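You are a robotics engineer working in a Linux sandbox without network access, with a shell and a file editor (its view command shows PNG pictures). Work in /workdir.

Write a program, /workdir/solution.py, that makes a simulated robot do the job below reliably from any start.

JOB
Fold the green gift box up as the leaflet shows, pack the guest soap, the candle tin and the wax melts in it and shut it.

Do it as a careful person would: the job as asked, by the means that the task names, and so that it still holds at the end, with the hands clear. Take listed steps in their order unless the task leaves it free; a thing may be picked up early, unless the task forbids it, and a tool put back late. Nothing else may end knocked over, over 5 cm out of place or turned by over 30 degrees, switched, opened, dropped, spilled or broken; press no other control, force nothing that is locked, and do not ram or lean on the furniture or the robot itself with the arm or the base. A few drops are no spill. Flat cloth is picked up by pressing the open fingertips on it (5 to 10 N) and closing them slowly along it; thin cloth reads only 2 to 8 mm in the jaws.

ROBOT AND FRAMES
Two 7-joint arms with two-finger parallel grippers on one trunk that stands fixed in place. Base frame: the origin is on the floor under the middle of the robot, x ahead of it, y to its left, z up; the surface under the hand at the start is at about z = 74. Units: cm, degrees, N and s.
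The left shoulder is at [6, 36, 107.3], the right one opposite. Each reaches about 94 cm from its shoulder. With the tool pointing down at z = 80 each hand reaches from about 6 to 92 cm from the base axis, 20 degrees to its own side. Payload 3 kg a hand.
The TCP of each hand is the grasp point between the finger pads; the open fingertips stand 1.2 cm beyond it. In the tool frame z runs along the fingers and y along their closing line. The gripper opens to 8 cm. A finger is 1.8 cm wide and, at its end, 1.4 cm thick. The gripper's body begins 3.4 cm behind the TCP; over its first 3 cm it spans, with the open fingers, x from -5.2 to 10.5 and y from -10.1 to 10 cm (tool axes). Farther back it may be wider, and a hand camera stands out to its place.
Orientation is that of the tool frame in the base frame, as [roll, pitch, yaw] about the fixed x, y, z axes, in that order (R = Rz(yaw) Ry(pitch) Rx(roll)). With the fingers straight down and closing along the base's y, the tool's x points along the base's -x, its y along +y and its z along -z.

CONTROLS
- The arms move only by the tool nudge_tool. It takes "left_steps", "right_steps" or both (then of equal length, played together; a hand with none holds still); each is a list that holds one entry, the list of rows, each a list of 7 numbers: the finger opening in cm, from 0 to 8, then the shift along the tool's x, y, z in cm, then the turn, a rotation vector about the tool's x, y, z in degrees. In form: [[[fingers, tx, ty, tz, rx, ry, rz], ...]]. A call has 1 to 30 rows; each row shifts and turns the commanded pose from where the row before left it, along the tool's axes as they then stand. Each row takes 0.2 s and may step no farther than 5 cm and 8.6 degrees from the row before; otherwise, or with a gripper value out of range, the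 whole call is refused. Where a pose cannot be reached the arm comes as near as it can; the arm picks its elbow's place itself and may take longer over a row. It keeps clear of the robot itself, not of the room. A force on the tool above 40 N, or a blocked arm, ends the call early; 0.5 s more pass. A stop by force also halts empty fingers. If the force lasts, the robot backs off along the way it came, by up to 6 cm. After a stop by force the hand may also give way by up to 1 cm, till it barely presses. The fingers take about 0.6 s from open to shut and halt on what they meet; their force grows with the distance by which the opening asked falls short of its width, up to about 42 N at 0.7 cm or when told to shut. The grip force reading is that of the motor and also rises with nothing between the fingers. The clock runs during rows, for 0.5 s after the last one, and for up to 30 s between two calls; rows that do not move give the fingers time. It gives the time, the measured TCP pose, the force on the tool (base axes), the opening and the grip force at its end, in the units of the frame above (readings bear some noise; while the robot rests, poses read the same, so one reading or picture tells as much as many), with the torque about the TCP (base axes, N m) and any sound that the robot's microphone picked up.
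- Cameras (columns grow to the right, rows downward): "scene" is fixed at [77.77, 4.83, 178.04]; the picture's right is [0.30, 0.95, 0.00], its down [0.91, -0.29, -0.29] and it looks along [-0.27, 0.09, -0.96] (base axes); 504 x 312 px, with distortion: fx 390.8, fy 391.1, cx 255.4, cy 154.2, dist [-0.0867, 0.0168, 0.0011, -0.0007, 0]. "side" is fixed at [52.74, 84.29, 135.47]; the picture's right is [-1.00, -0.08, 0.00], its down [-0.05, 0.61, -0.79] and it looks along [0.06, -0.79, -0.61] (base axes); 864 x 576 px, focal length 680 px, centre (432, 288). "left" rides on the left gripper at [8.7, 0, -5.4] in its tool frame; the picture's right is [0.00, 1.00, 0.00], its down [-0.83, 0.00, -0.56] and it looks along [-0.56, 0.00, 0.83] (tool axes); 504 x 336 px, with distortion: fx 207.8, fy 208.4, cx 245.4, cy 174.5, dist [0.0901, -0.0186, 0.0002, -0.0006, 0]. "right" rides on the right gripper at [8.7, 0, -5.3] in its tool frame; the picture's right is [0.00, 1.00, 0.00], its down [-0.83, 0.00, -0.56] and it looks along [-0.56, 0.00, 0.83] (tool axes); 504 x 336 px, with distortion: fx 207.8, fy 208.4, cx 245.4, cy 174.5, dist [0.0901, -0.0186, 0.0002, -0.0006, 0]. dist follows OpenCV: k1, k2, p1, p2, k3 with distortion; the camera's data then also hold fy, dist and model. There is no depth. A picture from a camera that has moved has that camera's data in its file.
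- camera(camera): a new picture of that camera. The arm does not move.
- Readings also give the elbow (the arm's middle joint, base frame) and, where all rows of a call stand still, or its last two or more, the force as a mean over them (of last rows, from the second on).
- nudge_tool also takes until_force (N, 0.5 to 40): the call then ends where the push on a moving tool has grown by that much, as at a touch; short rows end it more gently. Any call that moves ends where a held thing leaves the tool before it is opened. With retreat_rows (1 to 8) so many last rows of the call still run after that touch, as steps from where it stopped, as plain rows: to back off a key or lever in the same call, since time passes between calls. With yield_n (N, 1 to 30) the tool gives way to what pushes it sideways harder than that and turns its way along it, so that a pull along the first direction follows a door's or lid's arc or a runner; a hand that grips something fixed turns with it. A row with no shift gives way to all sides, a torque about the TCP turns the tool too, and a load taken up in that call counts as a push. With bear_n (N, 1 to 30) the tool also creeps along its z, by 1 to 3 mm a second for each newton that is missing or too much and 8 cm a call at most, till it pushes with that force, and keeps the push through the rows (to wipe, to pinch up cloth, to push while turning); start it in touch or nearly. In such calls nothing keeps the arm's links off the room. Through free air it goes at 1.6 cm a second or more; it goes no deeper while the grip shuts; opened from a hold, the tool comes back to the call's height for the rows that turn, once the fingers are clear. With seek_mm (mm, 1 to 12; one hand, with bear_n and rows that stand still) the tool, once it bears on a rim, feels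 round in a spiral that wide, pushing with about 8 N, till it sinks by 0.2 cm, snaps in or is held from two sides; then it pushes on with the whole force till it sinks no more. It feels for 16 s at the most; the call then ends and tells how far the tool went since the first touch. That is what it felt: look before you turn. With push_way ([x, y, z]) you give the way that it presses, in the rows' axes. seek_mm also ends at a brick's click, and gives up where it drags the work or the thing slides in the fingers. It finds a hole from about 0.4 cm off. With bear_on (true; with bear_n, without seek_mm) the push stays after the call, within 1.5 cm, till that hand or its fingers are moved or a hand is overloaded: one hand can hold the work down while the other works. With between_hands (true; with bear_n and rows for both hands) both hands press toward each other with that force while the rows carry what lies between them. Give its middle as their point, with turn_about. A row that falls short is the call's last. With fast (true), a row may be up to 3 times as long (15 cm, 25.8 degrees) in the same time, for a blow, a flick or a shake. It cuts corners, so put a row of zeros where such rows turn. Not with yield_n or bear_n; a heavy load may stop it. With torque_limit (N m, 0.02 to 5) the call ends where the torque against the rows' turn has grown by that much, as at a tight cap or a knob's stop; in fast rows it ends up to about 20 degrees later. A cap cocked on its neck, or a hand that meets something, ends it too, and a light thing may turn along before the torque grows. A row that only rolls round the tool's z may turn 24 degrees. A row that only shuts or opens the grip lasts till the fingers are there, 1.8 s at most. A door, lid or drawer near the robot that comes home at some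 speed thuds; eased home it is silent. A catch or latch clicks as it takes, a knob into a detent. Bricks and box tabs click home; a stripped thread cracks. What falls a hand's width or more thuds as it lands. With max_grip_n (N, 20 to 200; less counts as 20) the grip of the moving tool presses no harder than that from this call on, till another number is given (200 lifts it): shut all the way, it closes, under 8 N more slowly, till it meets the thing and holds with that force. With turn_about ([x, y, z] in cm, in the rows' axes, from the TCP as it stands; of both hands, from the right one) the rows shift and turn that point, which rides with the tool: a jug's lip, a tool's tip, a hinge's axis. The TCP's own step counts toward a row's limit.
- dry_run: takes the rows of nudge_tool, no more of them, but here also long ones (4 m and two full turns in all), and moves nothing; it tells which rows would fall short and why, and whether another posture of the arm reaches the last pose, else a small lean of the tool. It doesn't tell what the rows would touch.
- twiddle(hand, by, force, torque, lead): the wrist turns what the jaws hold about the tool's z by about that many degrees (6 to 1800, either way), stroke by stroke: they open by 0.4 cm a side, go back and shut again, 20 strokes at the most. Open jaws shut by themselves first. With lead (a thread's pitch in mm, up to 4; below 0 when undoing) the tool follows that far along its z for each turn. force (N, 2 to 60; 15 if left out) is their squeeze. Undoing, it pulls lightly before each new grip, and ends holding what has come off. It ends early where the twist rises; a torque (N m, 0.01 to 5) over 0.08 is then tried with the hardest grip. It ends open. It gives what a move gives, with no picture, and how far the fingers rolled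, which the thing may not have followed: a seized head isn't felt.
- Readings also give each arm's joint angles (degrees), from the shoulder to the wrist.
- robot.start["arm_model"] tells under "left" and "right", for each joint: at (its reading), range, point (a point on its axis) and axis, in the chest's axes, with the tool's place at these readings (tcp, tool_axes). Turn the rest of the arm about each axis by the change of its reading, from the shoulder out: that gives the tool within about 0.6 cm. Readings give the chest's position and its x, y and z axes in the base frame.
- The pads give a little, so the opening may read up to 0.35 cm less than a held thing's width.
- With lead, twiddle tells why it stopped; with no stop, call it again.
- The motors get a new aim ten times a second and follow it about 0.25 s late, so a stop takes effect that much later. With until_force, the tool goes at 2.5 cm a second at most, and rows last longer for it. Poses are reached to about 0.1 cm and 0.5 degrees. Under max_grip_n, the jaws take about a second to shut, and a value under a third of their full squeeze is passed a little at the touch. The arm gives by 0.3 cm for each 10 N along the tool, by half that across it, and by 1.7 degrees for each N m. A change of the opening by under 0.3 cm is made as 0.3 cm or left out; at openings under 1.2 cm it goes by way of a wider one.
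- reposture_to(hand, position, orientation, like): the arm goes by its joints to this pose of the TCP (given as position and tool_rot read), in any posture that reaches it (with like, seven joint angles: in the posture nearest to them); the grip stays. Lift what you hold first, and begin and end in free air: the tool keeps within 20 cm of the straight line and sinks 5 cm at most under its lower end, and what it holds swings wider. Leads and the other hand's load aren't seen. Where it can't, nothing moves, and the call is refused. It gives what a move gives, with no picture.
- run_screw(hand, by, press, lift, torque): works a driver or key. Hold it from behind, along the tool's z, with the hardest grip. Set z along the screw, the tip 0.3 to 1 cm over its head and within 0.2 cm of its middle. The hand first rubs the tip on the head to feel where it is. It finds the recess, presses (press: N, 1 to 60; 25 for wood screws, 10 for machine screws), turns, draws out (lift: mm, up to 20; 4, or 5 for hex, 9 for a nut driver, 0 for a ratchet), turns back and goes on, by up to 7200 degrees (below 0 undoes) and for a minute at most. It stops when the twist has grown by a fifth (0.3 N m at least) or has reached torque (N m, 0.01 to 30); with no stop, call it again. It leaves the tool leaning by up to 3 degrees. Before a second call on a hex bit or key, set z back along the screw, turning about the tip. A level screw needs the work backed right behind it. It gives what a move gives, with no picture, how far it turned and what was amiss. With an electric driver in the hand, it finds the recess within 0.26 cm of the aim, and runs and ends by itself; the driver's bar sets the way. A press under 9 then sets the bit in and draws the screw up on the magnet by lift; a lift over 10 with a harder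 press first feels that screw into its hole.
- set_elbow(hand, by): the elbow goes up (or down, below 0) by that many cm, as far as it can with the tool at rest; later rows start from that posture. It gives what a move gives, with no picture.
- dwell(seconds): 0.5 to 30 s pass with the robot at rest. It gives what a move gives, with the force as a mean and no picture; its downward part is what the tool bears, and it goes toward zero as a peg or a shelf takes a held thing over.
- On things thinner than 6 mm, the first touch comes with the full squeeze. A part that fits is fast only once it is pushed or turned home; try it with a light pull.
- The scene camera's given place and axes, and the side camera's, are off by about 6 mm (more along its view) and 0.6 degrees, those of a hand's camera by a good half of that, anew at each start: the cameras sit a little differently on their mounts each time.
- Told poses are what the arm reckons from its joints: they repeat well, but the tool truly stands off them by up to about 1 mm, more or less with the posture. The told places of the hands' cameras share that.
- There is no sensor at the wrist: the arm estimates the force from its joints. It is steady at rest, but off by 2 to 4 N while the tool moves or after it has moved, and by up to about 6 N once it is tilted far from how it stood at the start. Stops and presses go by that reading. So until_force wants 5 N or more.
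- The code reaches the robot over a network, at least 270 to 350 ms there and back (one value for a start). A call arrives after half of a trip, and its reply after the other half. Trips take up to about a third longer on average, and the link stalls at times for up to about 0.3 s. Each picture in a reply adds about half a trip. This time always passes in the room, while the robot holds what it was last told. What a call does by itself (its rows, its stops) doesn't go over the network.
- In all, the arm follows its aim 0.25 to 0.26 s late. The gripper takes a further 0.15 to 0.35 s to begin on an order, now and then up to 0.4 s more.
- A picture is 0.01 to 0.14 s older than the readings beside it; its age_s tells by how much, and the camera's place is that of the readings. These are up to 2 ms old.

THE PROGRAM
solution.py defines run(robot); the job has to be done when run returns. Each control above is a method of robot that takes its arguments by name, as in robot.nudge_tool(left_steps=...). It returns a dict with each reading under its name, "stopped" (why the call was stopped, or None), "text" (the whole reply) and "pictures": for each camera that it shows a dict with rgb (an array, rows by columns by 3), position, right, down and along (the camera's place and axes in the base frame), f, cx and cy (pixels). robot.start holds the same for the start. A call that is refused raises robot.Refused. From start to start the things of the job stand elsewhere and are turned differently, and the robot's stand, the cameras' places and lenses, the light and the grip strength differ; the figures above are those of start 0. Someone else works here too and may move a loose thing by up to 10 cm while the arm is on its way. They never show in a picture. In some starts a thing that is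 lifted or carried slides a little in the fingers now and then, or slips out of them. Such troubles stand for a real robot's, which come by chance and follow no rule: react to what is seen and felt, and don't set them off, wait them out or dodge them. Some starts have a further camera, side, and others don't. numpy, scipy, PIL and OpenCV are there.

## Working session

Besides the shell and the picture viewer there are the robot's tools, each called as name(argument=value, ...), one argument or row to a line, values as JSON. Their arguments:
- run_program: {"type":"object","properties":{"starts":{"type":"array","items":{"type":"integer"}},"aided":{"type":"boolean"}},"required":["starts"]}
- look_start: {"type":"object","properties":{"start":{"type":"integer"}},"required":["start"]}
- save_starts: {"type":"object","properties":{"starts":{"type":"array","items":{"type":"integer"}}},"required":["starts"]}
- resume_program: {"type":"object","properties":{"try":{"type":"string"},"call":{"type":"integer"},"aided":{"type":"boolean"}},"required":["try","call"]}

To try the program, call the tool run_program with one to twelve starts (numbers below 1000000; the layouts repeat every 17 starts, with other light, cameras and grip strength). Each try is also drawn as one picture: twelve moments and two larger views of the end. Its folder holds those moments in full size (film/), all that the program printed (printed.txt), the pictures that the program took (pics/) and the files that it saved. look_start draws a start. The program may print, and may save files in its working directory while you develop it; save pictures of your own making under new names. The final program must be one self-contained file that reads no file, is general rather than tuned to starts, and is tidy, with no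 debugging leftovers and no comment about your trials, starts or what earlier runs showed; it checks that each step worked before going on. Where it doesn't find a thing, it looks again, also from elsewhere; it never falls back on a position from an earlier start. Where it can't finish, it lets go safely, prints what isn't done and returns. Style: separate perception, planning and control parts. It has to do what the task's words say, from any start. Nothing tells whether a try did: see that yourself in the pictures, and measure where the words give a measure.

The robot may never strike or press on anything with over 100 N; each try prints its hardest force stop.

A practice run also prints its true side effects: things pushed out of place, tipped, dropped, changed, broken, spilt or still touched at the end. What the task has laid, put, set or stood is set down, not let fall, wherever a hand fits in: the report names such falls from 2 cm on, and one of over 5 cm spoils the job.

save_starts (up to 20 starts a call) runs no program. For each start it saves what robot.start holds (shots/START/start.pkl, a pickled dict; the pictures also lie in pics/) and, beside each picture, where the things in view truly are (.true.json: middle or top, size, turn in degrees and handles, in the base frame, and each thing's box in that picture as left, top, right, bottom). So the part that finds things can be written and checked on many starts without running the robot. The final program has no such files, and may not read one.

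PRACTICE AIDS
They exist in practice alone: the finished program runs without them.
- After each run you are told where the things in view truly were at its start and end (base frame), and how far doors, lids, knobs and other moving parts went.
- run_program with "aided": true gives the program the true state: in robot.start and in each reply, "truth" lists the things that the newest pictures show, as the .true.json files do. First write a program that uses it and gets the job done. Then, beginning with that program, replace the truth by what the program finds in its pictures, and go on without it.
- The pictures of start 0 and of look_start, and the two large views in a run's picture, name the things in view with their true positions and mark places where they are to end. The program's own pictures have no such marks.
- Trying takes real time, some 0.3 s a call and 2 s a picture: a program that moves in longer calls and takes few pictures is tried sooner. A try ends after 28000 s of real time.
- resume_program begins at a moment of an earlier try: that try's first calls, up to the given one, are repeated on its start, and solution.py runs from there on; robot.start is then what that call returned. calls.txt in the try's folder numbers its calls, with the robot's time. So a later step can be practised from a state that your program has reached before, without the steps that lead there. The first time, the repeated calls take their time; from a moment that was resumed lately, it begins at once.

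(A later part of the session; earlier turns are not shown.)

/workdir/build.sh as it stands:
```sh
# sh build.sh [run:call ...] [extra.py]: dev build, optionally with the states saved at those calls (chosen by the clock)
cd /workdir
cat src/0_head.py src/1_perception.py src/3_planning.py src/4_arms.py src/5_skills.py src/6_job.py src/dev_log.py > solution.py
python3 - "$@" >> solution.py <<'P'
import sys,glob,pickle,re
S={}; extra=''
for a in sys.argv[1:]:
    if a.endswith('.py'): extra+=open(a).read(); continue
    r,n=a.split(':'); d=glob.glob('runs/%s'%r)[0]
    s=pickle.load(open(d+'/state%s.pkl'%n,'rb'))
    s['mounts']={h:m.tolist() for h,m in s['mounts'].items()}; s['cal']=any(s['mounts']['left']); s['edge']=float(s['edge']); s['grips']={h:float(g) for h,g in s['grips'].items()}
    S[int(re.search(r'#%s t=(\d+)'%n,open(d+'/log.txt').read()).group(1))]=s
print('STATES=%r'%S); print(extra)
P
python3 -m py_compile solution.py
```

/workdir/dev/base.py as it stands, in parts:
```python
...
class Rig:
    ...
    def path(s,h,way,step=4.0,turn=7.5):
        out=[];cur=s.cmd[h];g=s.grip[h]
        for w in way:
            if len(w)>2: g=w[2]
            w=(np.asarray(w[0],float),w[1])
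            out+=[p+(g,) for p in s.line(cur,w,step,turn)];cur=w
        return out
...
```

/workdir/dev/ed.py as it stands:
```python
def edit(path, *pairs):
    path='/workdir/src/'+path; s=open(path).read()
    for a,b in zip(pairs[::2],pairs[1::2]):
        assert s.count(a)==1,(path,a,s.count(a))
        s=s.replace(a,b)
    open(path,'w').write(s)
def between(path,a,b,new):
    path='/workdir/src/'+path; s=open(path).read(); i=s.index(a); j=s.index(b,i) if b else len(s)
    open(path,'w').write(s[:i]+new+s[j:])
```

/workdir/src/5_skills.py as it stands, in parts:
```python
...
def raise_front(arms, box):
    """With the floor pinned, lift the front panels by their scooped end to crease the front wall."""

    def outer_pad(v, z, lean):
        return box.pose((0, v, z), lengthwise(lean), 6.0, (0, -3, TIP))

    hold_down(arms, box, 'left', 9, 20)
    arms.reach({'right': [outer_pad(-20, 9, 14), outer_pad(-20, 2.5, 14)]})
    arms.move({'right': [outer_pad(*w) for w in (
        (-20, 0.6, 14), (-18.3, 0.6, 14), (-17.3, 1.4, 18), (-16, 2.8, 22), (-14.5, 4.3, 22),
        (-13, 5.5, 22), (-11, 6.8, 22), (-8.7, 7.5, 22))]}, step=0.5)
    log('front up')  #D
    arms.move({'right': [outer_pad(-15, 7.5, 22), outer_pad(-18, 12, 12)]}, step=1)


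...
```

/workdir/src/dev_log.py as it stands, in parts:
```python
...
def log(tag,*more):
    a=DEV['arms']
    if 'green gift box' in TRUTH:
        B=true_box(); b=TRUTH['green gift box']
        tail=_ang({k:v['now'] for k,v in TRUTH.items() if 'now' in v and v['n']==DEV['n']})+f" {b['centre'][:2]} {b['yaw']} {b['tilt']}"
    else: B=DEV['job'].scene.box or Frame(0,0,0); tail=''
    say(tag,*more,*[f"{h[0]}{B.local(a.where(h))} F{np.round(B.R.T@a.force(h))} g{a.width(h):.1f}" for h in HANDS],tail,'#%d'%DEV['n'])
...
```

resume_program(
  try="095_start2",
  call=268,
  aided=true,
)

```text
start 2: the program ran to its end; ended at 595 s after 17 calls; force stops 0; side effects: gift set is still touched; gift set inner is still touched; gift set back is still touched; gift set lid is still touched; picture: runs/096_start2/film.png
truly, at the start (base frame, cm): green gift box middle [59.5, 12.6, 74.1], turned 3.0 degrees; guest soap middle [42.4, -18.4, 75.1], turned 120.0 degrees; green gift box inside top [59.4, 12.7, 74.3], turned 3.0 degrees; candle tin middle [62.8, -14.6, 75.1], turned -151.0 degrees; wax melts middle [51.4, -16.1, 75.0], turned -30.0 degrees; gift box leaflet middle [83.5, 23.8, 87.3], turned -78.0 degrees; green gift box right back ear middle [69.5, 24.2, 74.1], turned to 0.0 degrees (shut 90.0, open 0.0); green gift box right side middle [70.1, 13.1, 74.1], turned to -0.0 degrees (shut 90.0, open 0.0); green gift box back wall middle [58.9, 23.7, 74.1], turned to -0.0 degrees (shut 90.0, open 0.0); green gift box right lid wing middle [68.0, 35.2, 74.1], turned to 0.0 degrees (shut 90.0, open 0.0); green gift box inner wall middle [60.3, -4.2, 74.1], turned to 0.0 degrees (shut 90.0, open 0.0); green gift box lid middle [58.4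, 34.4, 74.1], turned to 0.0 degrees (shut 90.0, open 0.0); green gift box right front ear middle [70.6, 1.9, 74.1], turned to -0.0 degrees (shut 90.0, open 0.0); green gift box left back ear middle [48.3, 23.2, 74.1], turned to 0.0 degrees (shut 90.0, open 0.0); green gift box front wall middle [60.0, 1.4, 74.1], turned to -0.0 degrees (shut 90.0, open 0.0); green gift box left side middle [48.8, 12.0, 74.1], turned to -0.0 degrees (shut 90.0, open 0.0)
truly, at the end (base frame, cm): green gift box middle [49.9, 3.9, 74.1], turned 4.0 degrees; guest soap middle [40.7, -26.2, 75.1], turned 120.0 degrees; green gift box inside top [49.9, 4.1, 74.3], turned 4.0 degrees; candle tin middle [71.8, -22.4, 75.1], turned -151.0 degrees; wax melts middle [52.0, -25.1, 75.0], turned -30.0 degrees; green gift box back wall middle [49.1, 15.1, 74.1], turned to -0.0 degrees (shut 90.0, open 0.0); green gift box inner wall middle [50.6, -5.0, 81.2], turned to 55.8 degrees (shut 90.0, open 0.0); green gift box right back ear middle [55.3, 12.7, 77.2], turned to 88.5 degrees (shut 90.0, open 0.0); green gift box wall top middle [50.7, -6.6, 79.1], turned to 9.9 degrees (shut 90.0, open 0.0); green gift box left back ear middle [43.3, 11.9, 77.3], turned to 87.7 degrees (shut 90.0, open 0.0); green gift box front wall middle [50.6, -5.6, 76.5], turned to 68.3 degrees (shut 90.0, open 0.0); green gift box right front ear middle [56.4, -3.9, 77.2], turned to 90.0 degrees (shut 90.0, open 0.0); green gift box left front ear middle [44.6, -4.9, 77.3], turned to 88.6 degrees (shut 90.0, open 0.0); green gift box lid middle [48.3, 25.7, 74.1], turned to 0.0 degrees (shut 90.0, open 0.0); green gift box right side middle [58.6, 4.6, 76.6], turned to 77.2 degrees (shut 90.0, open 0.0); green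 gift box left side middle [41.2, 3.3, 76.6], turned to 75.6 degrees (shut 90.0, open 0.0)
truly, parts that move: green gift box right back ear turns from 90 (shut) to 0 (open) degrees: 0 at the start, -17.2 to 166.6 on the way, 88.5 at the end; green gift box right side turns from 90 (shut) to 0 (open) degrees: -0 at the start, -0 to 145.1 on the way, 77.2 at the end; green gift box back wall turns from 90 (shut) to 0 (open) degrees: -0 at the start, -0.1 to -0 on the way, -0 at the end; green gift box right lid wing turns from 90 (shut) to 0 (open) degrees: 0 at the start, 0 to 165.5 on the way, 91.2 at the end; green gift box inner wall turns from 90 (shut) to 0 (open) degrees: 0 at the start, 0 to 61.8 on the way, 55.8 at the end; green gift box lid turns from 90 (shut) to 0 (open) degrees: 0 at the start, 0 to 0 on the way, 0 at the end; green gift box right front ear turns from 90 (shut) to 0 (open) degrees: -0 at the start, -17.1 to 167.5 on the way, 90 at the end; green gift box left back ear turns from 90 (shut) to 0 (open) degrees: 0 at the start, -9.9 to 165.9 on the way, 87.7 at the end
The box is folded, packed and shut.
```

```bash
cd /workdir && cat runs/096_start2/log.txt | sed -E 's/\. /,/g; s/  +/ /g; s/\[ /[/g; s/\.\]/]/g; s/ \]/]/g; s/ ([FN](BE|FE|S|w)|F)=[0-9]+//g' | cut -c1-170
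```

```text
held l[0.13 9.25 0.35] F[-7, 4,20] g8.0 r[5.12 -11.24 23,] F[-1, 1, 1] g8.0 [49.8, 3.8] 4.0 0 #4
(-20, 0.6, 14) l[0.14 9.24 0.35] F[-6, 4,20] g8.0 r[0.15 -17.02 1.32] F[-1, 2, 0] g6.0 IW=16 [49.8, 3.8] 4.0 0 #6
(-19.3, 0.6, 14) l[0.14 9.24 0.35] F[-6, 4,20] g8.0 r[0.15 -16.31 1.37] F[-1, 0, 1] g6.0 IW=16 [49.8, 3.8] 4.0 0 #7
(-18.8, 0.6, 14) l[0.15 9.24 0.35] F[-6, 4,20] g8.0 r[0.12 -15.88 1.31] F[-1,-1, 0] g6.0 IW=16 [49.8, 3.8] 4.0 0 #8
(-18.3, 0.6, 14) l[0.06 9.26 0.35] F[-5, 5,20] g8.0 r[0.06 -15.76 1.39] F[-3,-10, 4] g6.1 IW=17 [49.9, 3.8] 4.0 0 #9
(-17.8, 1.0, 16) l[0.1 9.23 0.34] F[-4, 6,20] g8.0 r[0.14 -15.6 1.91] F[-3,-14, 5] g6.2 IW=22 [49.9, 3.9] 4.0 0 #10
(-17.3, 1.4, 18) l[0.11 9.24 0.34] F[-5, 7,21] g8.0 r[0.1 -14.7 2.43] F[-1,-4, 2] g6.0 IW=32 WT=7 [49.9, 3.9] 4.0 0 #11
(-16.6, 2.1, 20) l[0.11 9.24 0.34] F[-4, 6,20] g8.0 r[0.11 -14.01 3.26] F[1,-4, 3] g6.0 IW=40 WT=11 [49.9, 3.9] 4.0 0 #12
(-16, 2.8, 22) l[0.11 9.24 0.34] F[-4, 6,20] g8.0 r[0.11 -13.45 4.02] F[-1,-3, 1] g6.0 FW=2 IW=44 WT=13 [49.9, 3.9] 4.0 0 #13
(-14.5, 4.3, 22) l[0.11 9.24 0.34] F[-4, 6,20] g8.0 r[0.09 -11.93 5.54] F[0,-4, 2] g6.0 FW=14 IW=52 WT=14 [49.9, 3.9] 4.0 0 #14
(-13, 5.5, 22) l[0.11 9.24 0.34] F[-4, 6,20] g8.0 r[0.06 -10.42 6.73] F[1,-2, 1] g6.0 FW=26 IW=61 WT=14 [49.9, 3.9] 4.0 0 #15
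(-11, 6.8, 22) l[0.11 9.24 0.34] F[-4, 6,20] g8.0 r[0.05 -8.33 8,] F[-0,-0, 2] g6.0 FW=46 IW=62 WT=12 [49.9, 3.9] 4.0 0 #16
(-8.7, 7.5, 22) l[0.11 9.24 0.34] F[-4, 6,20] g8.0 r[0.03 -5.97 8.72] F[0,1,3] g6.0 FW=68 IW=56 WT=10 [49.9, 3.9] 4.0 0 #17
END t=595 real=39 l[0.11 9.24 0.34] F[-4, 6,20] g8.0 r[0.03 -5.97 8.72] F[0,1,3] g6.0 FW=68 IW=56 WT=10 [49.9, 3.9] 4.0 0 #17
```

```bash
cd /workdir && python3 - <<'E'
import sys; sys.path.insert(0,'dev')
from ed import *
edit('5_skills.py',"(-20, 0.6, 14), (-18.3, 0.6, 14), (-17.3, 1.4, 18), (-16, 2.8, 22), (-14.5, 4.3, 22),","(-20, 0.6, 14), (-18.6, 0.6, 14), (-17.7, 1.4, 18), (-16.2, 2.8, 22), (-14.5, 4.3, 22),")
E
sh build.sh; cat > sum.sh <<'E'
# sh sum.sh run starts...: retries, stops and agreement per run
r=$1; shift
for s in "$@"; do f=runs/${r}_start$s/log.txt; echo "## $s $(grep -E '^END' $f | cut -c1-22)"; grep -E "^(== .* [1-9][0-9]? #|MOVED|SETB|ELBOW|SHORT|REFUSED|STOPPED|Trace|[A-Za-z]*Error)" $f | sed -E 's/ l\[.*#/ #/; s/\(the readings.*#/#/' | cut -c1-130 | grep -v "pack the box [12] " ; grep -E "^SEEN" $f | awk '{printf "%s ",substr($2,3)}'; echo; done
E
```

```text
(no output)
```

run_program(
  starts=[10,11,12,14,15,16],
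  aided=true,
)

```text
start 10: the program ran to its end; ended at 895 s after 396 calls; force stops 0; side effects: none; picture: runs/097_start10/film.png
truly, at the start (base frame, cm): green gift box middle [68.9, 3.2, 74.1], turned 11.0 degrees; guest soap middle [51.8, -21.4, 75.1], turned -78.0 degrees; green gift box inside top [68.9, 3.4, 74.3], turned 11.0 degrees; candle tin middle [48.3, -0.5, 75.1], turned -100.0 degrees; wax melts middle [65.7, -23.7, 75.0], turned 92.0 degrees; green gift box left back ear middle [56.4, 12.1, 74.1], turned to 0.0 degrees (shut 90.0, open 0.0); green gift box left lid wing middle [55.3, 23.1, 74.1], turned to 0.0 degrees (shut 90.0, open 0.0); green gift box back wall middle [66.8, 14.2, 74.1], turned to -0.0 degrees (shut 90.0, open 0.0); green gift box left side middle [58.5, 1.2, 74.1], turned to -0.0 degrees (shut 90.0, open 0.0); green gift box lid middle [64.8, 24.6, 74.1], turned to 0.0 degrees (shut 90.0, open 0.0); green gift box lid flap middle [62.9, 34.6, 74.1], turned to 0.0 degrees (shut 90.0, open 0.0); green gift box right back ear middle [77.3, 16.1, 74.1], turned to 0.0 degrees (shut 90.0, open 0.0); green gift box right lid wing middle [74.2, 26.8, 74.1], turned to 0.0 degrees (shut 90.0, open 0.0); green gift box left front ear middle [60.6, -9.9, 74.1], turned to -0.0 degrees (shut 90.0, open 0.0); green gift box right side middle [79.4, 5.2, 74.1], turned to -0.0 degrees (shut 90.0, open 0.0); green gift box front wall middle [71.1, -7.8, 74.1], turned to -0.0 degrees (shut 90.0, open 0.0)
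truly, at the end (base frame, cm): green gift box middle [59.8, 5.2, 74.1], turned 6.0 degrees; guest soap middle [62.0, 8.6, 75.4], turned -84.0 degrees; green gift box inside top [59.8, 5.3, 74.3], turned 6.0 degrees; candle tin middle [55.8, 7.4, 75.4], turned 177.0 degrees; wax melts middle [60.5, 1.4, 75.3], turned 95.0 degrees; green gift box wall top middle [60.6, -3.1, 79.2], turned to 88.5 degrees (shut 90.0, open 0.0); green gift box lid flap middle [60.5, -2.3, 77.1], turned to 87.0 degrees (shut 90.0, open 0.0); green gift box front wall middle [60.7, -3.5, 76.7], turned to 89.4 degrees (shut 90.0, open 0.0); green gift box inner wall middle [60.6, -2.8, 76.7], turned to 90.7 degrees (shut 90.0, open 0.0); green gift box lid middle [59.7, 5.9, 79.1], turned to 92.6 degrees (shut 90.0, open 0.0); green gift box left front ear middle [55.4, -3.7, 76.7], turned to 89.6 degrees (shut 90.0, open 0.0); green gift box right lid wing middle [67.4, 6.3, 77.2], turned to 90.1 degrees (shut 90.0, open 0.0); green gift box right side middle [67.9, 6.0, 76.7], turned to 89.3 degrees (shut 90.0, open 0.0); green gift box left lid wing middle [52.0, 4.8, 77.2], turned to 88.3 degrees (shut 90.0, open 0.0); green gift box left side middle [51.7, 4.4, 76.7], turned to 89.3 degrees (shut 90.0, open 0.0); green gift box right back ear middle [64.3, 14.0, 76.7], turned to 89.5 degrees (shut 90.0, open 0.0)
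truly, parts that move: green gift box left back ear turns from 90 (shut) to 0 (open) degrees: 0 at the start, -6 to 168 on the way, 89.4 at the end; green gift box left lid wing turns from 90 (shut) to 0 (open) degrees: 0 at the start, 0 to 161.8 on the way, 88.3 at the end; green gift box back wall turns from 90 (shut) to 0 (open) degrees: -0 at the start, -0.1 to 90.5 on the way, 87.5 at the end; green gift box left side turns from 90 (shut) to 0 (open) degrees: -0 at the start, -0 to 139.4 on the way, 89.3 at the end; green gift box lid turns from 90 (shut) to 0 (open) degrees: 0 at the start, -1 to 92.6 on the way, 92.6 at the end; green gift box lid flap turns from 90 (shut) to 0 (open) degrees: 0 at the start, 0 to 119.6 on the way, 87 at the end; green gift box right back ear turns from 90 (shut) to 0 (open) degrees: 0 at the start, -17.4 to 168 on the way, 89.5 at the end; green gift box right lid wing turns from 90 (shut) to 0 (open) degrees: 0 at the start, 0 to 165 on the way, 90.1 at the end
The box is folded, packed and shut.

start 11: the program ran to its end; ended at 840 s after 389 calls; force stops 0; side effects: none; picture: runs/097_start11/film.png
truly, at the start (base frame, cm): green gift box middle [58.8, 12.3, 74.1], turned -12.0 degrees; guest soap middle [70.3, -26.5, 75.1], turned -64.0 degrees; green gift box inside top [58.8, 12.5, 74.3], turned -12.0 degrees; candle tin middle [83.9, -8.1, 75.1], turned 136.0 degrees; wax melts middle [74.0, -11.0, 75.0], turned 165.0 degrees; green gift box left back ear middle [50.6, 25.4, 74.1], turned to 0.0 degrees (shut 90.0, open 0.0); green gift box left side middle [48.3, 14.5, 74.1], turned to 0.0 degrees (shut 90.0, open 0.0); green gift box back wall middle [61.1, 23.3, 74.1], turned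 to -0.0 degrees (shut 90.0, open 0.0); green gift box left lid wing middle [53.9, 36.0, 74.1], turned to 0.0 degrees (shut 90.0, open 0.0); green gift box left front ear middle [46.0, 3.5, 74.1], turned to -0.0 degrees (shut 90.0, open 0.0); green gift box lid middle [63.3, 33.7, 74.1], turned to 0.0 degrees (shut 90.0, open 0.0); green gift box front wall middle [56.5, 1.4, 74.1], turned to -0.0 degrees (shut 90.0, open 0.0); green gift box right back ear middle [71.5, 21.0, 74.1], turned to 0.0 degrees (shut 90.0, open 0.0); green gift box right side middle [69.2, 10.1, 74.1], turned to 0.0 degrees (shut 90.0, open 0.0); green gift box wall top middle [55.9, -1.4, 74.1], turned to -0.0 degrees (shut 90.0, open 0.0); green gift box inner wall middle [55.3, -4.1, 74.1], turned to 0.0 degrees (shut 90.0, open 0.0)
truly, at the end (base frame, cm): green gift box middle [57.2, 7.5, 74.1], turned 0.0 degrees; guest soap middle [59.6, 10.6, 75.4], turned -92.0 degrees; green gift box inside top [57.2, 7.6, 74.3], turned 0.0 degrees; candle tin middle [53.6, 10.0, 75.4], turned -134.0 degrees; wax melts middle [57.2, 3.7, 75.3], turned 90.0 degrees; green gift box wall top middle [57.1, -0.9, 79.2], turned to 88.3 degrees (shut 90.0, open 0.0); green gift box right front ear middle [62.4, -0.9, 76.7], turned to 89.6 degrees (shut 90.0, open 0.0); green gift box lid flap middle [57.1, 0.0, 77.0], turned to 86.7 degrees (shut 90.0, open 0.0); green gift box front wall middle [57.1, -1.2, 76.7], turned to 89.4 degrees (shut 90.0, open 0.0); green gift box inner wall middle [57.1, -0.5, 76.7], turned to 90.9 degrees (shut 90.0, open 0.0); green gift box lid middle [57.2, 8.2, 79.1], turned to 93.0 degrees (shut 90.0, open 0.0); green gift box left front ear middle [51.9, -0.9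, 76.7], turned to 89.6 degrees (shut 90.0, open 0.0); green gift box right lid wing middle [64.8, 7.9, 77.1], turned to 90.4 degrees (shut 90.0, open 0.0); green gift box right side middle [65.3, 7.5, 76.7], turned to 89.3 degrees (shut 90.0, open 0.0); green gift box left lid wing middle [49.4, 7.9, 77.1], turned to 89.9 degrees (shut 90.0, open 0.0); green gift box left side middle [49.0, 7.5, 76.7], turned to 89.3 degrees (shut 90.0, open 0.0)
truly, parts that move: green gift box left back ear turns from 90 (shut) to 0 (open) degrees: 0 at the start, -8.8 to 167.9 on the way, 89.4 at the end; green gift box left side turns from 90 (shut) to 0 (open) degrees: 0 at the start, 0 to 141.1 on the way, 89.3 at the end; green gift box back wall turns from 90 (shut) to 0 (open) degrees: -0 at the start, -0.1 to 90.5 on the way, 87.5 at the end; green gift box left lid wing turns from 90 (shut) to 0 (open) degrees: 0 at the start, 0 to 166.4 on the way, 89.9 at the end; green gift box left front ear turns from 90 (shut) to 0 (open) degrees: -0 at the start, -8.6 to 168 on the way, 89.6 at the end; green gift box lid turns from 90 (shut) to 0 (open) degrees: 0 at the start, -1 to 93 on the way, 93 at the end; green gift box front wall turns from 90 (shut) to 0 (open) degrees: -0 at the start, -0.1 to 90.6 on the way, 89.4 at the end; green gift box right back ear turns from 90 (shut) to 0 (open) degrees: 0 at the start, -16 to 170.3 on the way, 89.5 at the end
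The box is folded, packed and shut.

start 12: the program ran to its end; ended at 939 s after 430 calls; force stops 0; side effects: none; picture: runs/097_start12/film.png
truly, at the start (base frame, cm): green gift box middle [58.4, 11.4, 74.1], turned 7.0 degrees; guest soap middle [60.3, -15.7, 75.1], turned 165.0 degrees; green gift box inside top [58.4, 11.6, 74.3], turned 7.0 degrees; candle tin middle [43.3, -11.2, 75.1], turned 161.0 degrees; wax melts middle [35.9, -9.2, 75.0], turned 106.0 degrees; green gift box back wall middle [57.0, 22.5, 74.1], turned to -0.0 degrees (shut 90.0, open 0.0); green gift box right back ear middle [67.6, 23.7, 74.1], turned to 0.0 degrees (shut 90.0, open 0.0); green gift box left back ear middle [46.5, 21.2, 74.1], turned to 0.0 degrees (shut 90.0, open 0.0); green gift box right side middle [69.0, 12.7, 74.1], turned to -0.0 degrees (shut 90.0, open 0.0); green gift box lid middle [55.8, 33.1, 74.1], turned to 0.0 degrees (shut 90.0, open 0.0); green gift box left side middle [47.8, 10.1, 74.1], turned to -0.0 degrees (shut 90.0, open 0.0); green gift box right lid wing middle [65.3, 34.6, 74.1], turned to 0.0 degrees (shut 90.0, open 0.0); green gift box inner wall middle [60.4, -5.3, 74.1], turned to 0.0 degrees (shut 90.0, open 0.0); green gift box left lid wing middle [46.1, 32.2, 74.1], turned to 0.0 degrees (shut 90.0, open 0.0); green gift box wall top middle [60.1, -2.5, 74.1], turned to -0.0 degrees (shut 90.0, open 0.0); green gift box front wall middle [59.7, 0.3, 74.1], turned to -0.0 degrees (shut 90.0, open 0.0)
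truly, at the end (base frame, cm): green gift box middle [48.9, 5.0, 74.1], turned -1.0 degrees; guest soap middle [51.4, 8.3, 75.4], turned 89.0 degrees; green gift box inside top [48.9, 5.2, 74.3], turned -1.0 degrees; candle tin middle [45.7, 7.6, 75.4], turned -113.0 degrees; wax melts middle [49.0, 1.2, 75.3], turned 89.0 degrees; green gift box wall top middle [48.7, -3.4, 79.2], turned to 87.7 degrees (shut 90.0, open 0.0); green gift box right front ear middle [54.0, -3.4, 76.7], turned to 89.6 degrees (shut 90.0, open 0.0); green gift box lid flap middle [48.7, -2.5, 76.9], turned to 86.6 degrees (shut 90.0, open 0.0); green gift box front wall middle [48.7, -3.7, 76.7], turned to 89.4 degrees (shut 90.0, open 0.0); green gift box inner wall middle [48.7, -3.0, 76.7], turned to 91.5 degrees (shut 90.0, open 0.0); green gift box lid middle [48.9, 5.7, 79.0], turned to 93.1 degrees (shut 90.0, open 0.0); green gift box left front ear middle [43.5, -3.3, 76.7], turned to 89.6 degrees (shut 90.0, open 0.0); green gift box right lid wing middle [56.5, 5.3, 77.1], turned to 91.2 degrees (shut 90.0, open 0.0); green gift box right side middle [57.0, 4.8, 76.7], turned to 89.4 degrees (shut 90.0, open 0.0); green gift box left lid wing middle [41.2, 5.5, 77.1], turned to 90.6 degrees (shut 90.0, open 0.0); green gift box left side middle [40.7, 5.1, 76.7], turned to 89.3 degrees (shut 90.0, open 0.0)
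truly, parts that move: green gift box back wall turns from 90 (shut) to 0 (open) degrees: -0 at the start, -0.1 to 90.5 on the way, 87.5 at the end; green gift box right back ear turns from 90 (shut) to 0 (open) degrees: 0 at the start, -16.5 to 170.7 on the way, 89.5 at the end; green gift box left back ear turns from 90 (shut) to 0 (open) degrees: 0 at the start, -12 to 167.4 on the way, 89.4 at the end; green gift box right side turns from 90 (shut) to 0 (open) degrees: -0 at the start, -0 to 144.8 on the way, 89.4 at the end; green gift box lid turns from 90 (shut) to 0 (open) degrees: 0 at the start, -1 to 93.1 on the way, 93.1 at the end; green gift box left side turns from 90 (shut) to 0 (open) degrees: -0 at the start, -0 to 142.8 on the way, 89.3 at the end; green gift box right lid wing turns from 90 (shut) to 0 (open) degrees: 0 at the start, 0 to 165.4 on the way, 91.2 at the end; green gift box inner wall turns from 90 (shut) to 0 (open) degrees: 0 at the start, 0 to 107 on the way, 91.5 at the end
Setback: the candle tin is not squarely in the jaws
The box is folded, packed and shut.

start 14: the program ran to its end; ended at 1045 s after 483 calls; force stops 0; side effects: none; picture: runs/097_start14/film.png
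truly, at the start (base frame, cm): green gift box middle [57.9, -1.8, 74.1], turned 8.0 degrees; guest soap middle [73.3, -24.1, 75.1], turned -170.0 degrees; green gift box inside top [57.9, -1.6, 74.3], turned 8.0 degrees; candle tin middle [46.3, -23.3, 75.1], turned -152.0 degrees; wax melts middle [58.0, -31.9, 75.0], turned 76.0 degrees; green gift box left back ear middle [45.9, 7.8, 74.1], turned to 0.0 degrees (shut 90.0, open 0.0); green gift box left side middle [47.4, -3.2, 74.1], turned to -0.0 degrees (shut 90.0, open 0.0); green gift box back wall middle [56.4, 9.3, 74.1], turned to -0.0 degrees (shut 90.0, open 0.0); green gift box left lid wing middle [45.4, 18.9, 74.1], turned to 0.0 degrees (shut 90.0, open 0.0); green gift box left front ear middle [48.9, -14.4, 74.1], turned to -0.0 degrees (shut 90.0, open 0.0); green gift box lid middle [55.0, 19.8, 74.1], turned to 0.0 degrees (shut 90.0, open 0.0); green gift box inner wall middle [60.2, -18.4, 74.1], turned to 0.0 degrees (shut 90.0, open 0.0); green gift box wall top middle [59.8, -15.7, 74.1], turned to -0.0 degrees (shut 90.0, open 0.0); green gift box right back ear middle [67.0, 10.7, 74.1], turned to 0.0 degrees (shut 90.0, open 0.0); green gift box front wall middle [59.4, -12.9, 74.1], turned to -0.0 degrees (shut 90.0, open 0.0); green gift box right side middle [68.5, -0.3, 74.1], turned to -0.0 degrees (shut 90.0, open 0.0)
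truly, at the end (base frame, cm): green gift box middle [51.5, 5.8, 74.1], turned 3.0 degrees; green gift box inside top [51.5, 5.9, 74.3], turned 3.0 degrees; candle tin middle [47.8, 8.1, 75.4], turned 121.0 degrees; wax melts middle [51.9, 1.8, 75.3], turned 92.0 degrees; green gift box wall top middle [51.9, -2.6, 79.2], turned to 76.4 degrees (shut 90.0, open 0.0); green gift box right front ear middle [57.2, -2.3, 76.7], turned to 89.6 degrees (shut 90.0, open 0.0); green gift box lid flap middle [51.9, -1.7, 76.9], turned to 86.7 degrees (shut 90.0, open 0.0); green gift box inner wall middle [51.9, -2.2, 76.8], turned to 102.5 degrees (shut 90.0, open 0.0); green gift box front wall middle [52.0, -2.9, 76.7], turned to 89.6 degrees (shut 90.0, open 0.0); green gift box lid middle [51.5, 6.5, 79.1], turned to 93.1 degrees (shut 90.0, open 0.0); green gift box left front ear middle [46.7, -2.8, 76.7], turned to 89.6 degrees (shut 90.0, open 0.0); green gift box right lid wing middle [59.2, 6.5, 77.1], turned to 89.8 degrees (shut 90.0, open 0.0); green gift box right side middle [59.7, 6.2, 76.7], turned to 89.3 degrees (shut 90.0, open 0.0); green gift box left lid wing middle [43.8, 5.8, 77.1], turned to 89.9 degrees (shut 90.0, open 0.0); green gift box left side middle [43.4, 5.4, 76.7], turned to 89.3 degrees (shut 90.0, open 0.0); green gift box right back ear middle [56.5, 14.4, 76.7], turned to 89.6 degrees (shut 90.0, open 0.0)
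truly, parts that move: green gift box left back ear turns from 90 (shut) to 0 (open) degrees: 0 at the start, -9.7 to 167.7 on the way, 89.5 at the end; green gift box left side turns from 90 (shut) to 0 (open) degrees: -0 at the start, -0 to 141.7 on the way, 89.3 at the end; green gift box back wall turns from 90 (shut) to 0 (open) degrees: -0 at the start, -1 to 90.5 on the way, 87.5 at the end; green gift box left lid wing turns from 90 (shut) to 0 (open) degrees: 0 at the start, 0 to 165.4 on the way, 89.9 at the end; green gift box left front ear turns from 90 (shut) to 0 (open) degrees: -0 at the start, -9.6 to 167.6 on the way, 89.6 at the end; green gift box lid turns from 90 (shut) to 0 (open) degrees: 0 at the start, -1 to 93.1 on the way, 93.1 at the end; green gift box inner wall turns from 90 (shut) to 0 (open) degrees: 0 at the start, 0 to 138.5 on the way, 102.5 at the end; green gift box wall top turns from 90 (shut) to 0 (open) degrees: -0 at the start, -0 to 81.7 on the way, 76.4 at the end
Setback: stopped in row 30 (right hand): the held thing left the tool; the commanded pose is now the measured one
The box is folded, packed and shut.

start 15: the program ran to its end; ended at 977 s after 450 calls; force stops 0; side effects: none; picture: runs/097_start15/film.png
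truly, at the start (base frame, cm): green gift box middle [72.4, 14.4, 74.1], turned -7.0 degrees; guest soap middle [53.7, -16.2, 75.1], turned -103.0 degrees; green gift box inside top [72.4, 14.6, 74.3], turned -7.0 degrees; candle tin middle [54.6, -32.6, 75.1], turned 14.0 degrees; wax melts middle [79.8, -17.2, 75.0], turned -90.0 degrees; green gift box left back ear middle [63.1, 26.7, 74.1], turned to 0.0 degrees (shut 90.0, open 0.0); green gift box left side middle [61.8, 15.7, 74.1], turned to -0.0 degrees (shut 90.0, open 0.0); green gift box left lid wing middle [65.4, 37.6, 74.1], turned to 0.0 degrees (shut 90.0, open 0.0); green gift box back wall middle [73.7, 25.5, 74.1], turned to -0.0 degrees (shut 90.0, open 0.0); green gift box left front ear middle [60.5, 4.5, 74.1], turned to -0.0 degrees (shut 90.0, open 0.0); green gift box lid middle [75.0, 36.1, 74.1], turned to 0.0 degrees (shut 90.0, open 0.0); green gift box inner wall middle [70.4, -2.3, 74.1], turned to 0.0 degrees (shut 90.0, open 0.0); green gift box front wall middle [71.0, 3.3, 74.1], turned to -0.0 degrees (shut 90.0, open 0.0); green gift box wall top middle [70.7, 0.5, 74.1], turned to -0.0 degrees (shut 90.0, open 0.0); green gift box right back ear middle [84.3, 24.2, 74.1], turned to 0.0 degrees (shut 90.0, open 0.0); green gift box lid flap middle [76.2, 46.2, 74.1], turned to 0.0 degrees (shut 90.0, open 0.0)
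truly, at the end (base frame, cm): green gift box middle [62.9, 6.7, 74.1], turned 1.0 degrees; guest soap middle [65.2, 10.0, 75.4], turned -89.0 degrees; green gift box inside top [62.8, 6.9, 74.3], turned 1.0 degrees; candle tin middle [59.2, 9.1, 75.4], turned -74.0 degrees; wax melts middle [63.0, 3.0, 75.3], turned -89.0 degrees; green gift box wall top middle [63.1, -1.6, 79.2], turned to 88.0 degrees (shut 90.0, open 0.0); green gift box right front ear middle [68.3, -1.5, 76.7], turned to 89.6 degrees (shut 90.0, open 0.0); green gift box lid flap middle [63.0, -0.8, 77.0], turned to 86.8 degrees (shut 90.0, open 0.0); green gift box front wall middle [63.1, -1.9, 76.7], turned to 89.4 degrees (shut 90.0, open 0.0); green gift box inner wall middle [63.1, -1.2, 76.7], turned to 91.2 degrees (shut 90.0, open 0.0); green gift box lid middle [62.8, 7.5, 79.1], turned to 92.9 degrees (shut 90.0, open 0.0); green gift box left front ear middle [57.8, -1.7, 76.7], turned to 89.6 degrees (shut 90.0, open 0.0); green gift box right lid wing middle [70.5, 7.3, 77.1], turned to 89.9 degrees (shut 90.0, open 0.0); green gift box right side middle [71.0, 7.0, 76.7], turned to 89.3 degrees (shut 90.0, open 0.0); green gift box left lid wing middle [55.1, 7.0, 77.1], turned to 90.1 degrees (shut 90.0, open 0.0); green gift box left side middle [54.7, 6.5, 76.7], turned to 89.3 degrees (shut 90.0, open 0.0)
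truly, parts that move: green gift box left back ear turns from 90 (shut) to 0 (open) degrees: 0 at the start, -10.3 to 171.7 on the way, 89.4 at the end; green gift box left side turns from 90 (shut) to 0 (open) degrees: -0 at the start, -0 to 141.8 on the way, 89.3 at the end; green gift box left lid wing turns from 90 (shut) to 0 (open) degrees: 0 at the start, 0 to 166.6 on the way, 90.1 at the end; green gift box back wall turns from 90 (shut) to 0 (open) degrees: -0 at the start, -0.3 to 90.5 on the way, 87.5 at the end; green gift box left front ear turns from 90 (shut) to 0 (open) degrees: -0 at the start, -10.1 to 167.1 on the way, 89.6 at the end; green gift box lid turns from 90 (shut) to 0 (open) degrees: 0 at the start, -1 to 92.9 on the way, 92.9 at the end; green gift box inner wall turns from 90 (shut) to 0 (open) degrees: 0 at the start, 0 to 107.9 on the way, 91.2 at the end; green gift box front wall turns from 90 (shut) to 0 (open) degrees: -0 at the start, -0.1 to 90.6 on the way, 89.4 at the end
The box is folded, packed and shut.

start 16: the program ran to its end; ended at 969 s after 431 calls; force stops 0; side effects: none; picture: runs/097_start16/film.png
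truly, at the start (base frame, cm): green gift box middle [64.9, 9.3, 74.1], turned -25.0 degrees; guest soap middle [62.9, -27.1, 75.1], turned -127.0 degrees; green gift box inside top [65.0, 9.5, 74.3], turned -25.0 degrees; candle tin middle [89.0, -27.6, 75.1], turned -88.0 degrees; wax melts middle [61.6, -40.0, 75.0], turned 161.0 degrees; green gift box left side middle [55.2, 13.8, 74.1], turned to 0.0 degrees (shut 90.0, open 0.0); green gift box left front ear middle [50.5, 3.5, 74.1], turned to -0.0 degrees (shut 90.0, open 0.0); green gift box left back ear middle [59.9, 23.9, 74.1], turned to 0.0 degrees (shut 90.0, open 0.0); green gift box front wall middle [60.2, -0.9, 74.1], turned to -0.0 degrees (shut 90.0, open 0.0); green gift box wall top middle [59.0, -3.4, 74.1], turned to -0.0 degrees (shut 90.0, open 0.0); green gift box inner wall middle [57.9, -6.0, 74.1], turned to 0.0 degrees (shut 90.0, open 0.0); green gift box back wall middle [69.6, 19.4, 74.1], turned to -0.0 degrees (shut 90.0, open 0.0); green gift box right side middle [74.6, 4.8, 74.1], turned to 0.0 degrees (shut 90.0, open 0.0); green gift box right front ear middle [69.9, -5.4, 74.1], turned to -0.0 degrees (shut 90.0, open 0.0); green gift box left lid wing middle [65.4, 33.5, 74.1], turned to 0.0 degrees (shut 90.0, open 0.0); green gift box right back ear middle [79.2, 14.9, 74.1], turned to 0.0 degrees (shut 90.0, open 0.0)
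truly, at the end (base frame, cm): green gift box middle [62.4, 5.8, 74.1], turned -1.0 degrees; guest soap middle [64.9, 8.8, 75.4], turned -91.0 degrees; green gift box inside top [62.4, 6.0, 74.3], turned -1.0 degrees; wax melts middle [62.5, 1.9, 75.3], turned 90.0 degrees; green gift box wall top middle [62.3, -2.5, 79.2], turned to 87.4 degrees (shut 90.0, open 0.0); green gift box right front ear middle [67.5, -2.6, 76.7], turned to 89.6 degrees (shut 90.0, open 0.0); green gift box lid flap middle [62.3, -1.7, 77.0], turned to 86.8 degrees (shut 90.0, open 0.0); green gift box front wall middle [62.3, -2.8, 76.7], turned to 89.4 degrees (shut 90.0, open 0.0); green gift box inner wall middle [62.3, -2.1, 76.7], turned to 91.8 degrees (shut 90.0, open 0.0); green gift box lid middle [62.4, 6.5, 79.1], turned to 92.9 degrees (shut 90.0, open 0.0); green gift box left front ear middle [57.0, -2.5, 76.7], turned to 89.6 degrees (shut 90.0, open 0.0); green gift box right lid wing middle [70.0, 6.2, 77.1], turned to 90.7 degrees (shut 90.0, open 0.0); green gift box right side middle [70.5, 5.8, 76.7], turned to 89.3 degrees (shut 90.0, open 0.0); green gift box left lid wing middle [54.7, 6.3, 77.1], turned to 89.8 degrees (shut 90.0, open 0.0); green gift box left side middle [54.2, 5.9, 76.7], turned to 89.3 degrees (shut 90.0, open 0.0); green gift box right back ear middle [67.8, 14.1, 76.7], turned to 89.6 degrees (shut 90.0, open 0.0)
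truly, parts that move: green gift box left side turns from 90 (shut) to 0 (open) degrees: 0 at the start, 0 to 140.2 on the way, 89.3 at the end; green gift box left front ear turns from 90 (shut) to 0 (open) degrees: -0 at the start, -6.9 to 166.9 on the way, 89.6 at the end; green gift box left back ear turns from 90 (shut) to 0 (open) degrees: 0 at the start, -7 to 167.3 on the way, 89.6 at the end; green gift box front wall turns from 90 (shut) to 0 (open) degrees: -0 at the start, -0.1 to 90.6 on the way, 89.4 at the end; green gift box wall top turns from 90 (shut) to 0 (open) degrees: -0 at the start, -0 to 96.6 on the way, 87.4 at the end; green gift box inner wall turns from 90 (shut) to 0 (open) degrees: 0 at the start, 0 to 107.1 on the way, 91.8 at the end; green gift box back wall turns from 90 (shut) to 0 (open) degrees: -0 at the start, -0.1 to 90.5 on the way, 87.5 at the end; green gift box right side turns from 90 (shut) to 0 (open) degrees: 0 at the start, 0 to 144.4 on the way, 89.3 at the end
Setback: the wax melts is not squarely in the jaws
The box is folded, packed and shut.
```

```bash
cd /workdir && sh sum.sh 097 10 11 12 14 15 16
```

```text
## 10 END t=894 real=1072 l[
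== bring the blank within reach 1 #70 t=135
79 98 98 98 98 98 97 96 91 94 93 93 93 93 87 87 86 79 83 
## 11 END t=839 real=1016 l[
== pack the box 3 #335 t=718
92 98 98 98 98 96 96 92 94 93 92 93 92 92 91 91 91 92 85 
## 12 END t=938 real=1107 l[
REFUSED right it found no way there; nothing moved #1
SETBACK the candle tin is not squarely in the jaws #44
== find the items and clear them out of the way 1 #50 t=92
MOVED green gift box [-2.3 -0.8  0. ] #153
80 97 97 96 97 98 96 96 95 91 93 92 91 91 91 90 90 89 91 88 
## 14 END t=1044 real=1328 l
== bring the blank within reach 1 #52 t=90
REFUSED left it found no way there; nothing moved #110
== lock the front wall 1 #266 t=558
== lock the front wall 2 #307 t=646
SETBACK stopped in row 30 (right hand): the held thing left the tool; the commanded pose is now the measured #377
== pack the box 3 #430 t=926
76 97 98 97 97 98 97 95 92 93 91 92 92 92 93 92 91 91 92 90 91 92 
## 15 END t=976 real=1186 l[
MOVED guest soap [ 2.2 -0.3  0. ] #25
== bring the blank within reach 1 #59 t=106
== lock the front wall 1 #298 t=621
78 98 96 97 96 98 98 96 96 91 93 91 91 93 93 91 91 90 91 90 85 
## 16 END t=967 real=1132 l[
REFUSED right it found no way there; nothing moved #0
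== bring the blank within reach 1 #39 t=68
== bring the blank within reach 2 #51 t=93
== bring the blank within reach 3 #64 t=118
== pack the box 3 #357 t=799
SETBACK the wax melts is not squarely in the jaws #368
== pack the box 4 #376 t=838
66 98 98 95 96 96 97 98 97 96 93 94 92 93 92 92 92 91 92 92 92 92 86 
```

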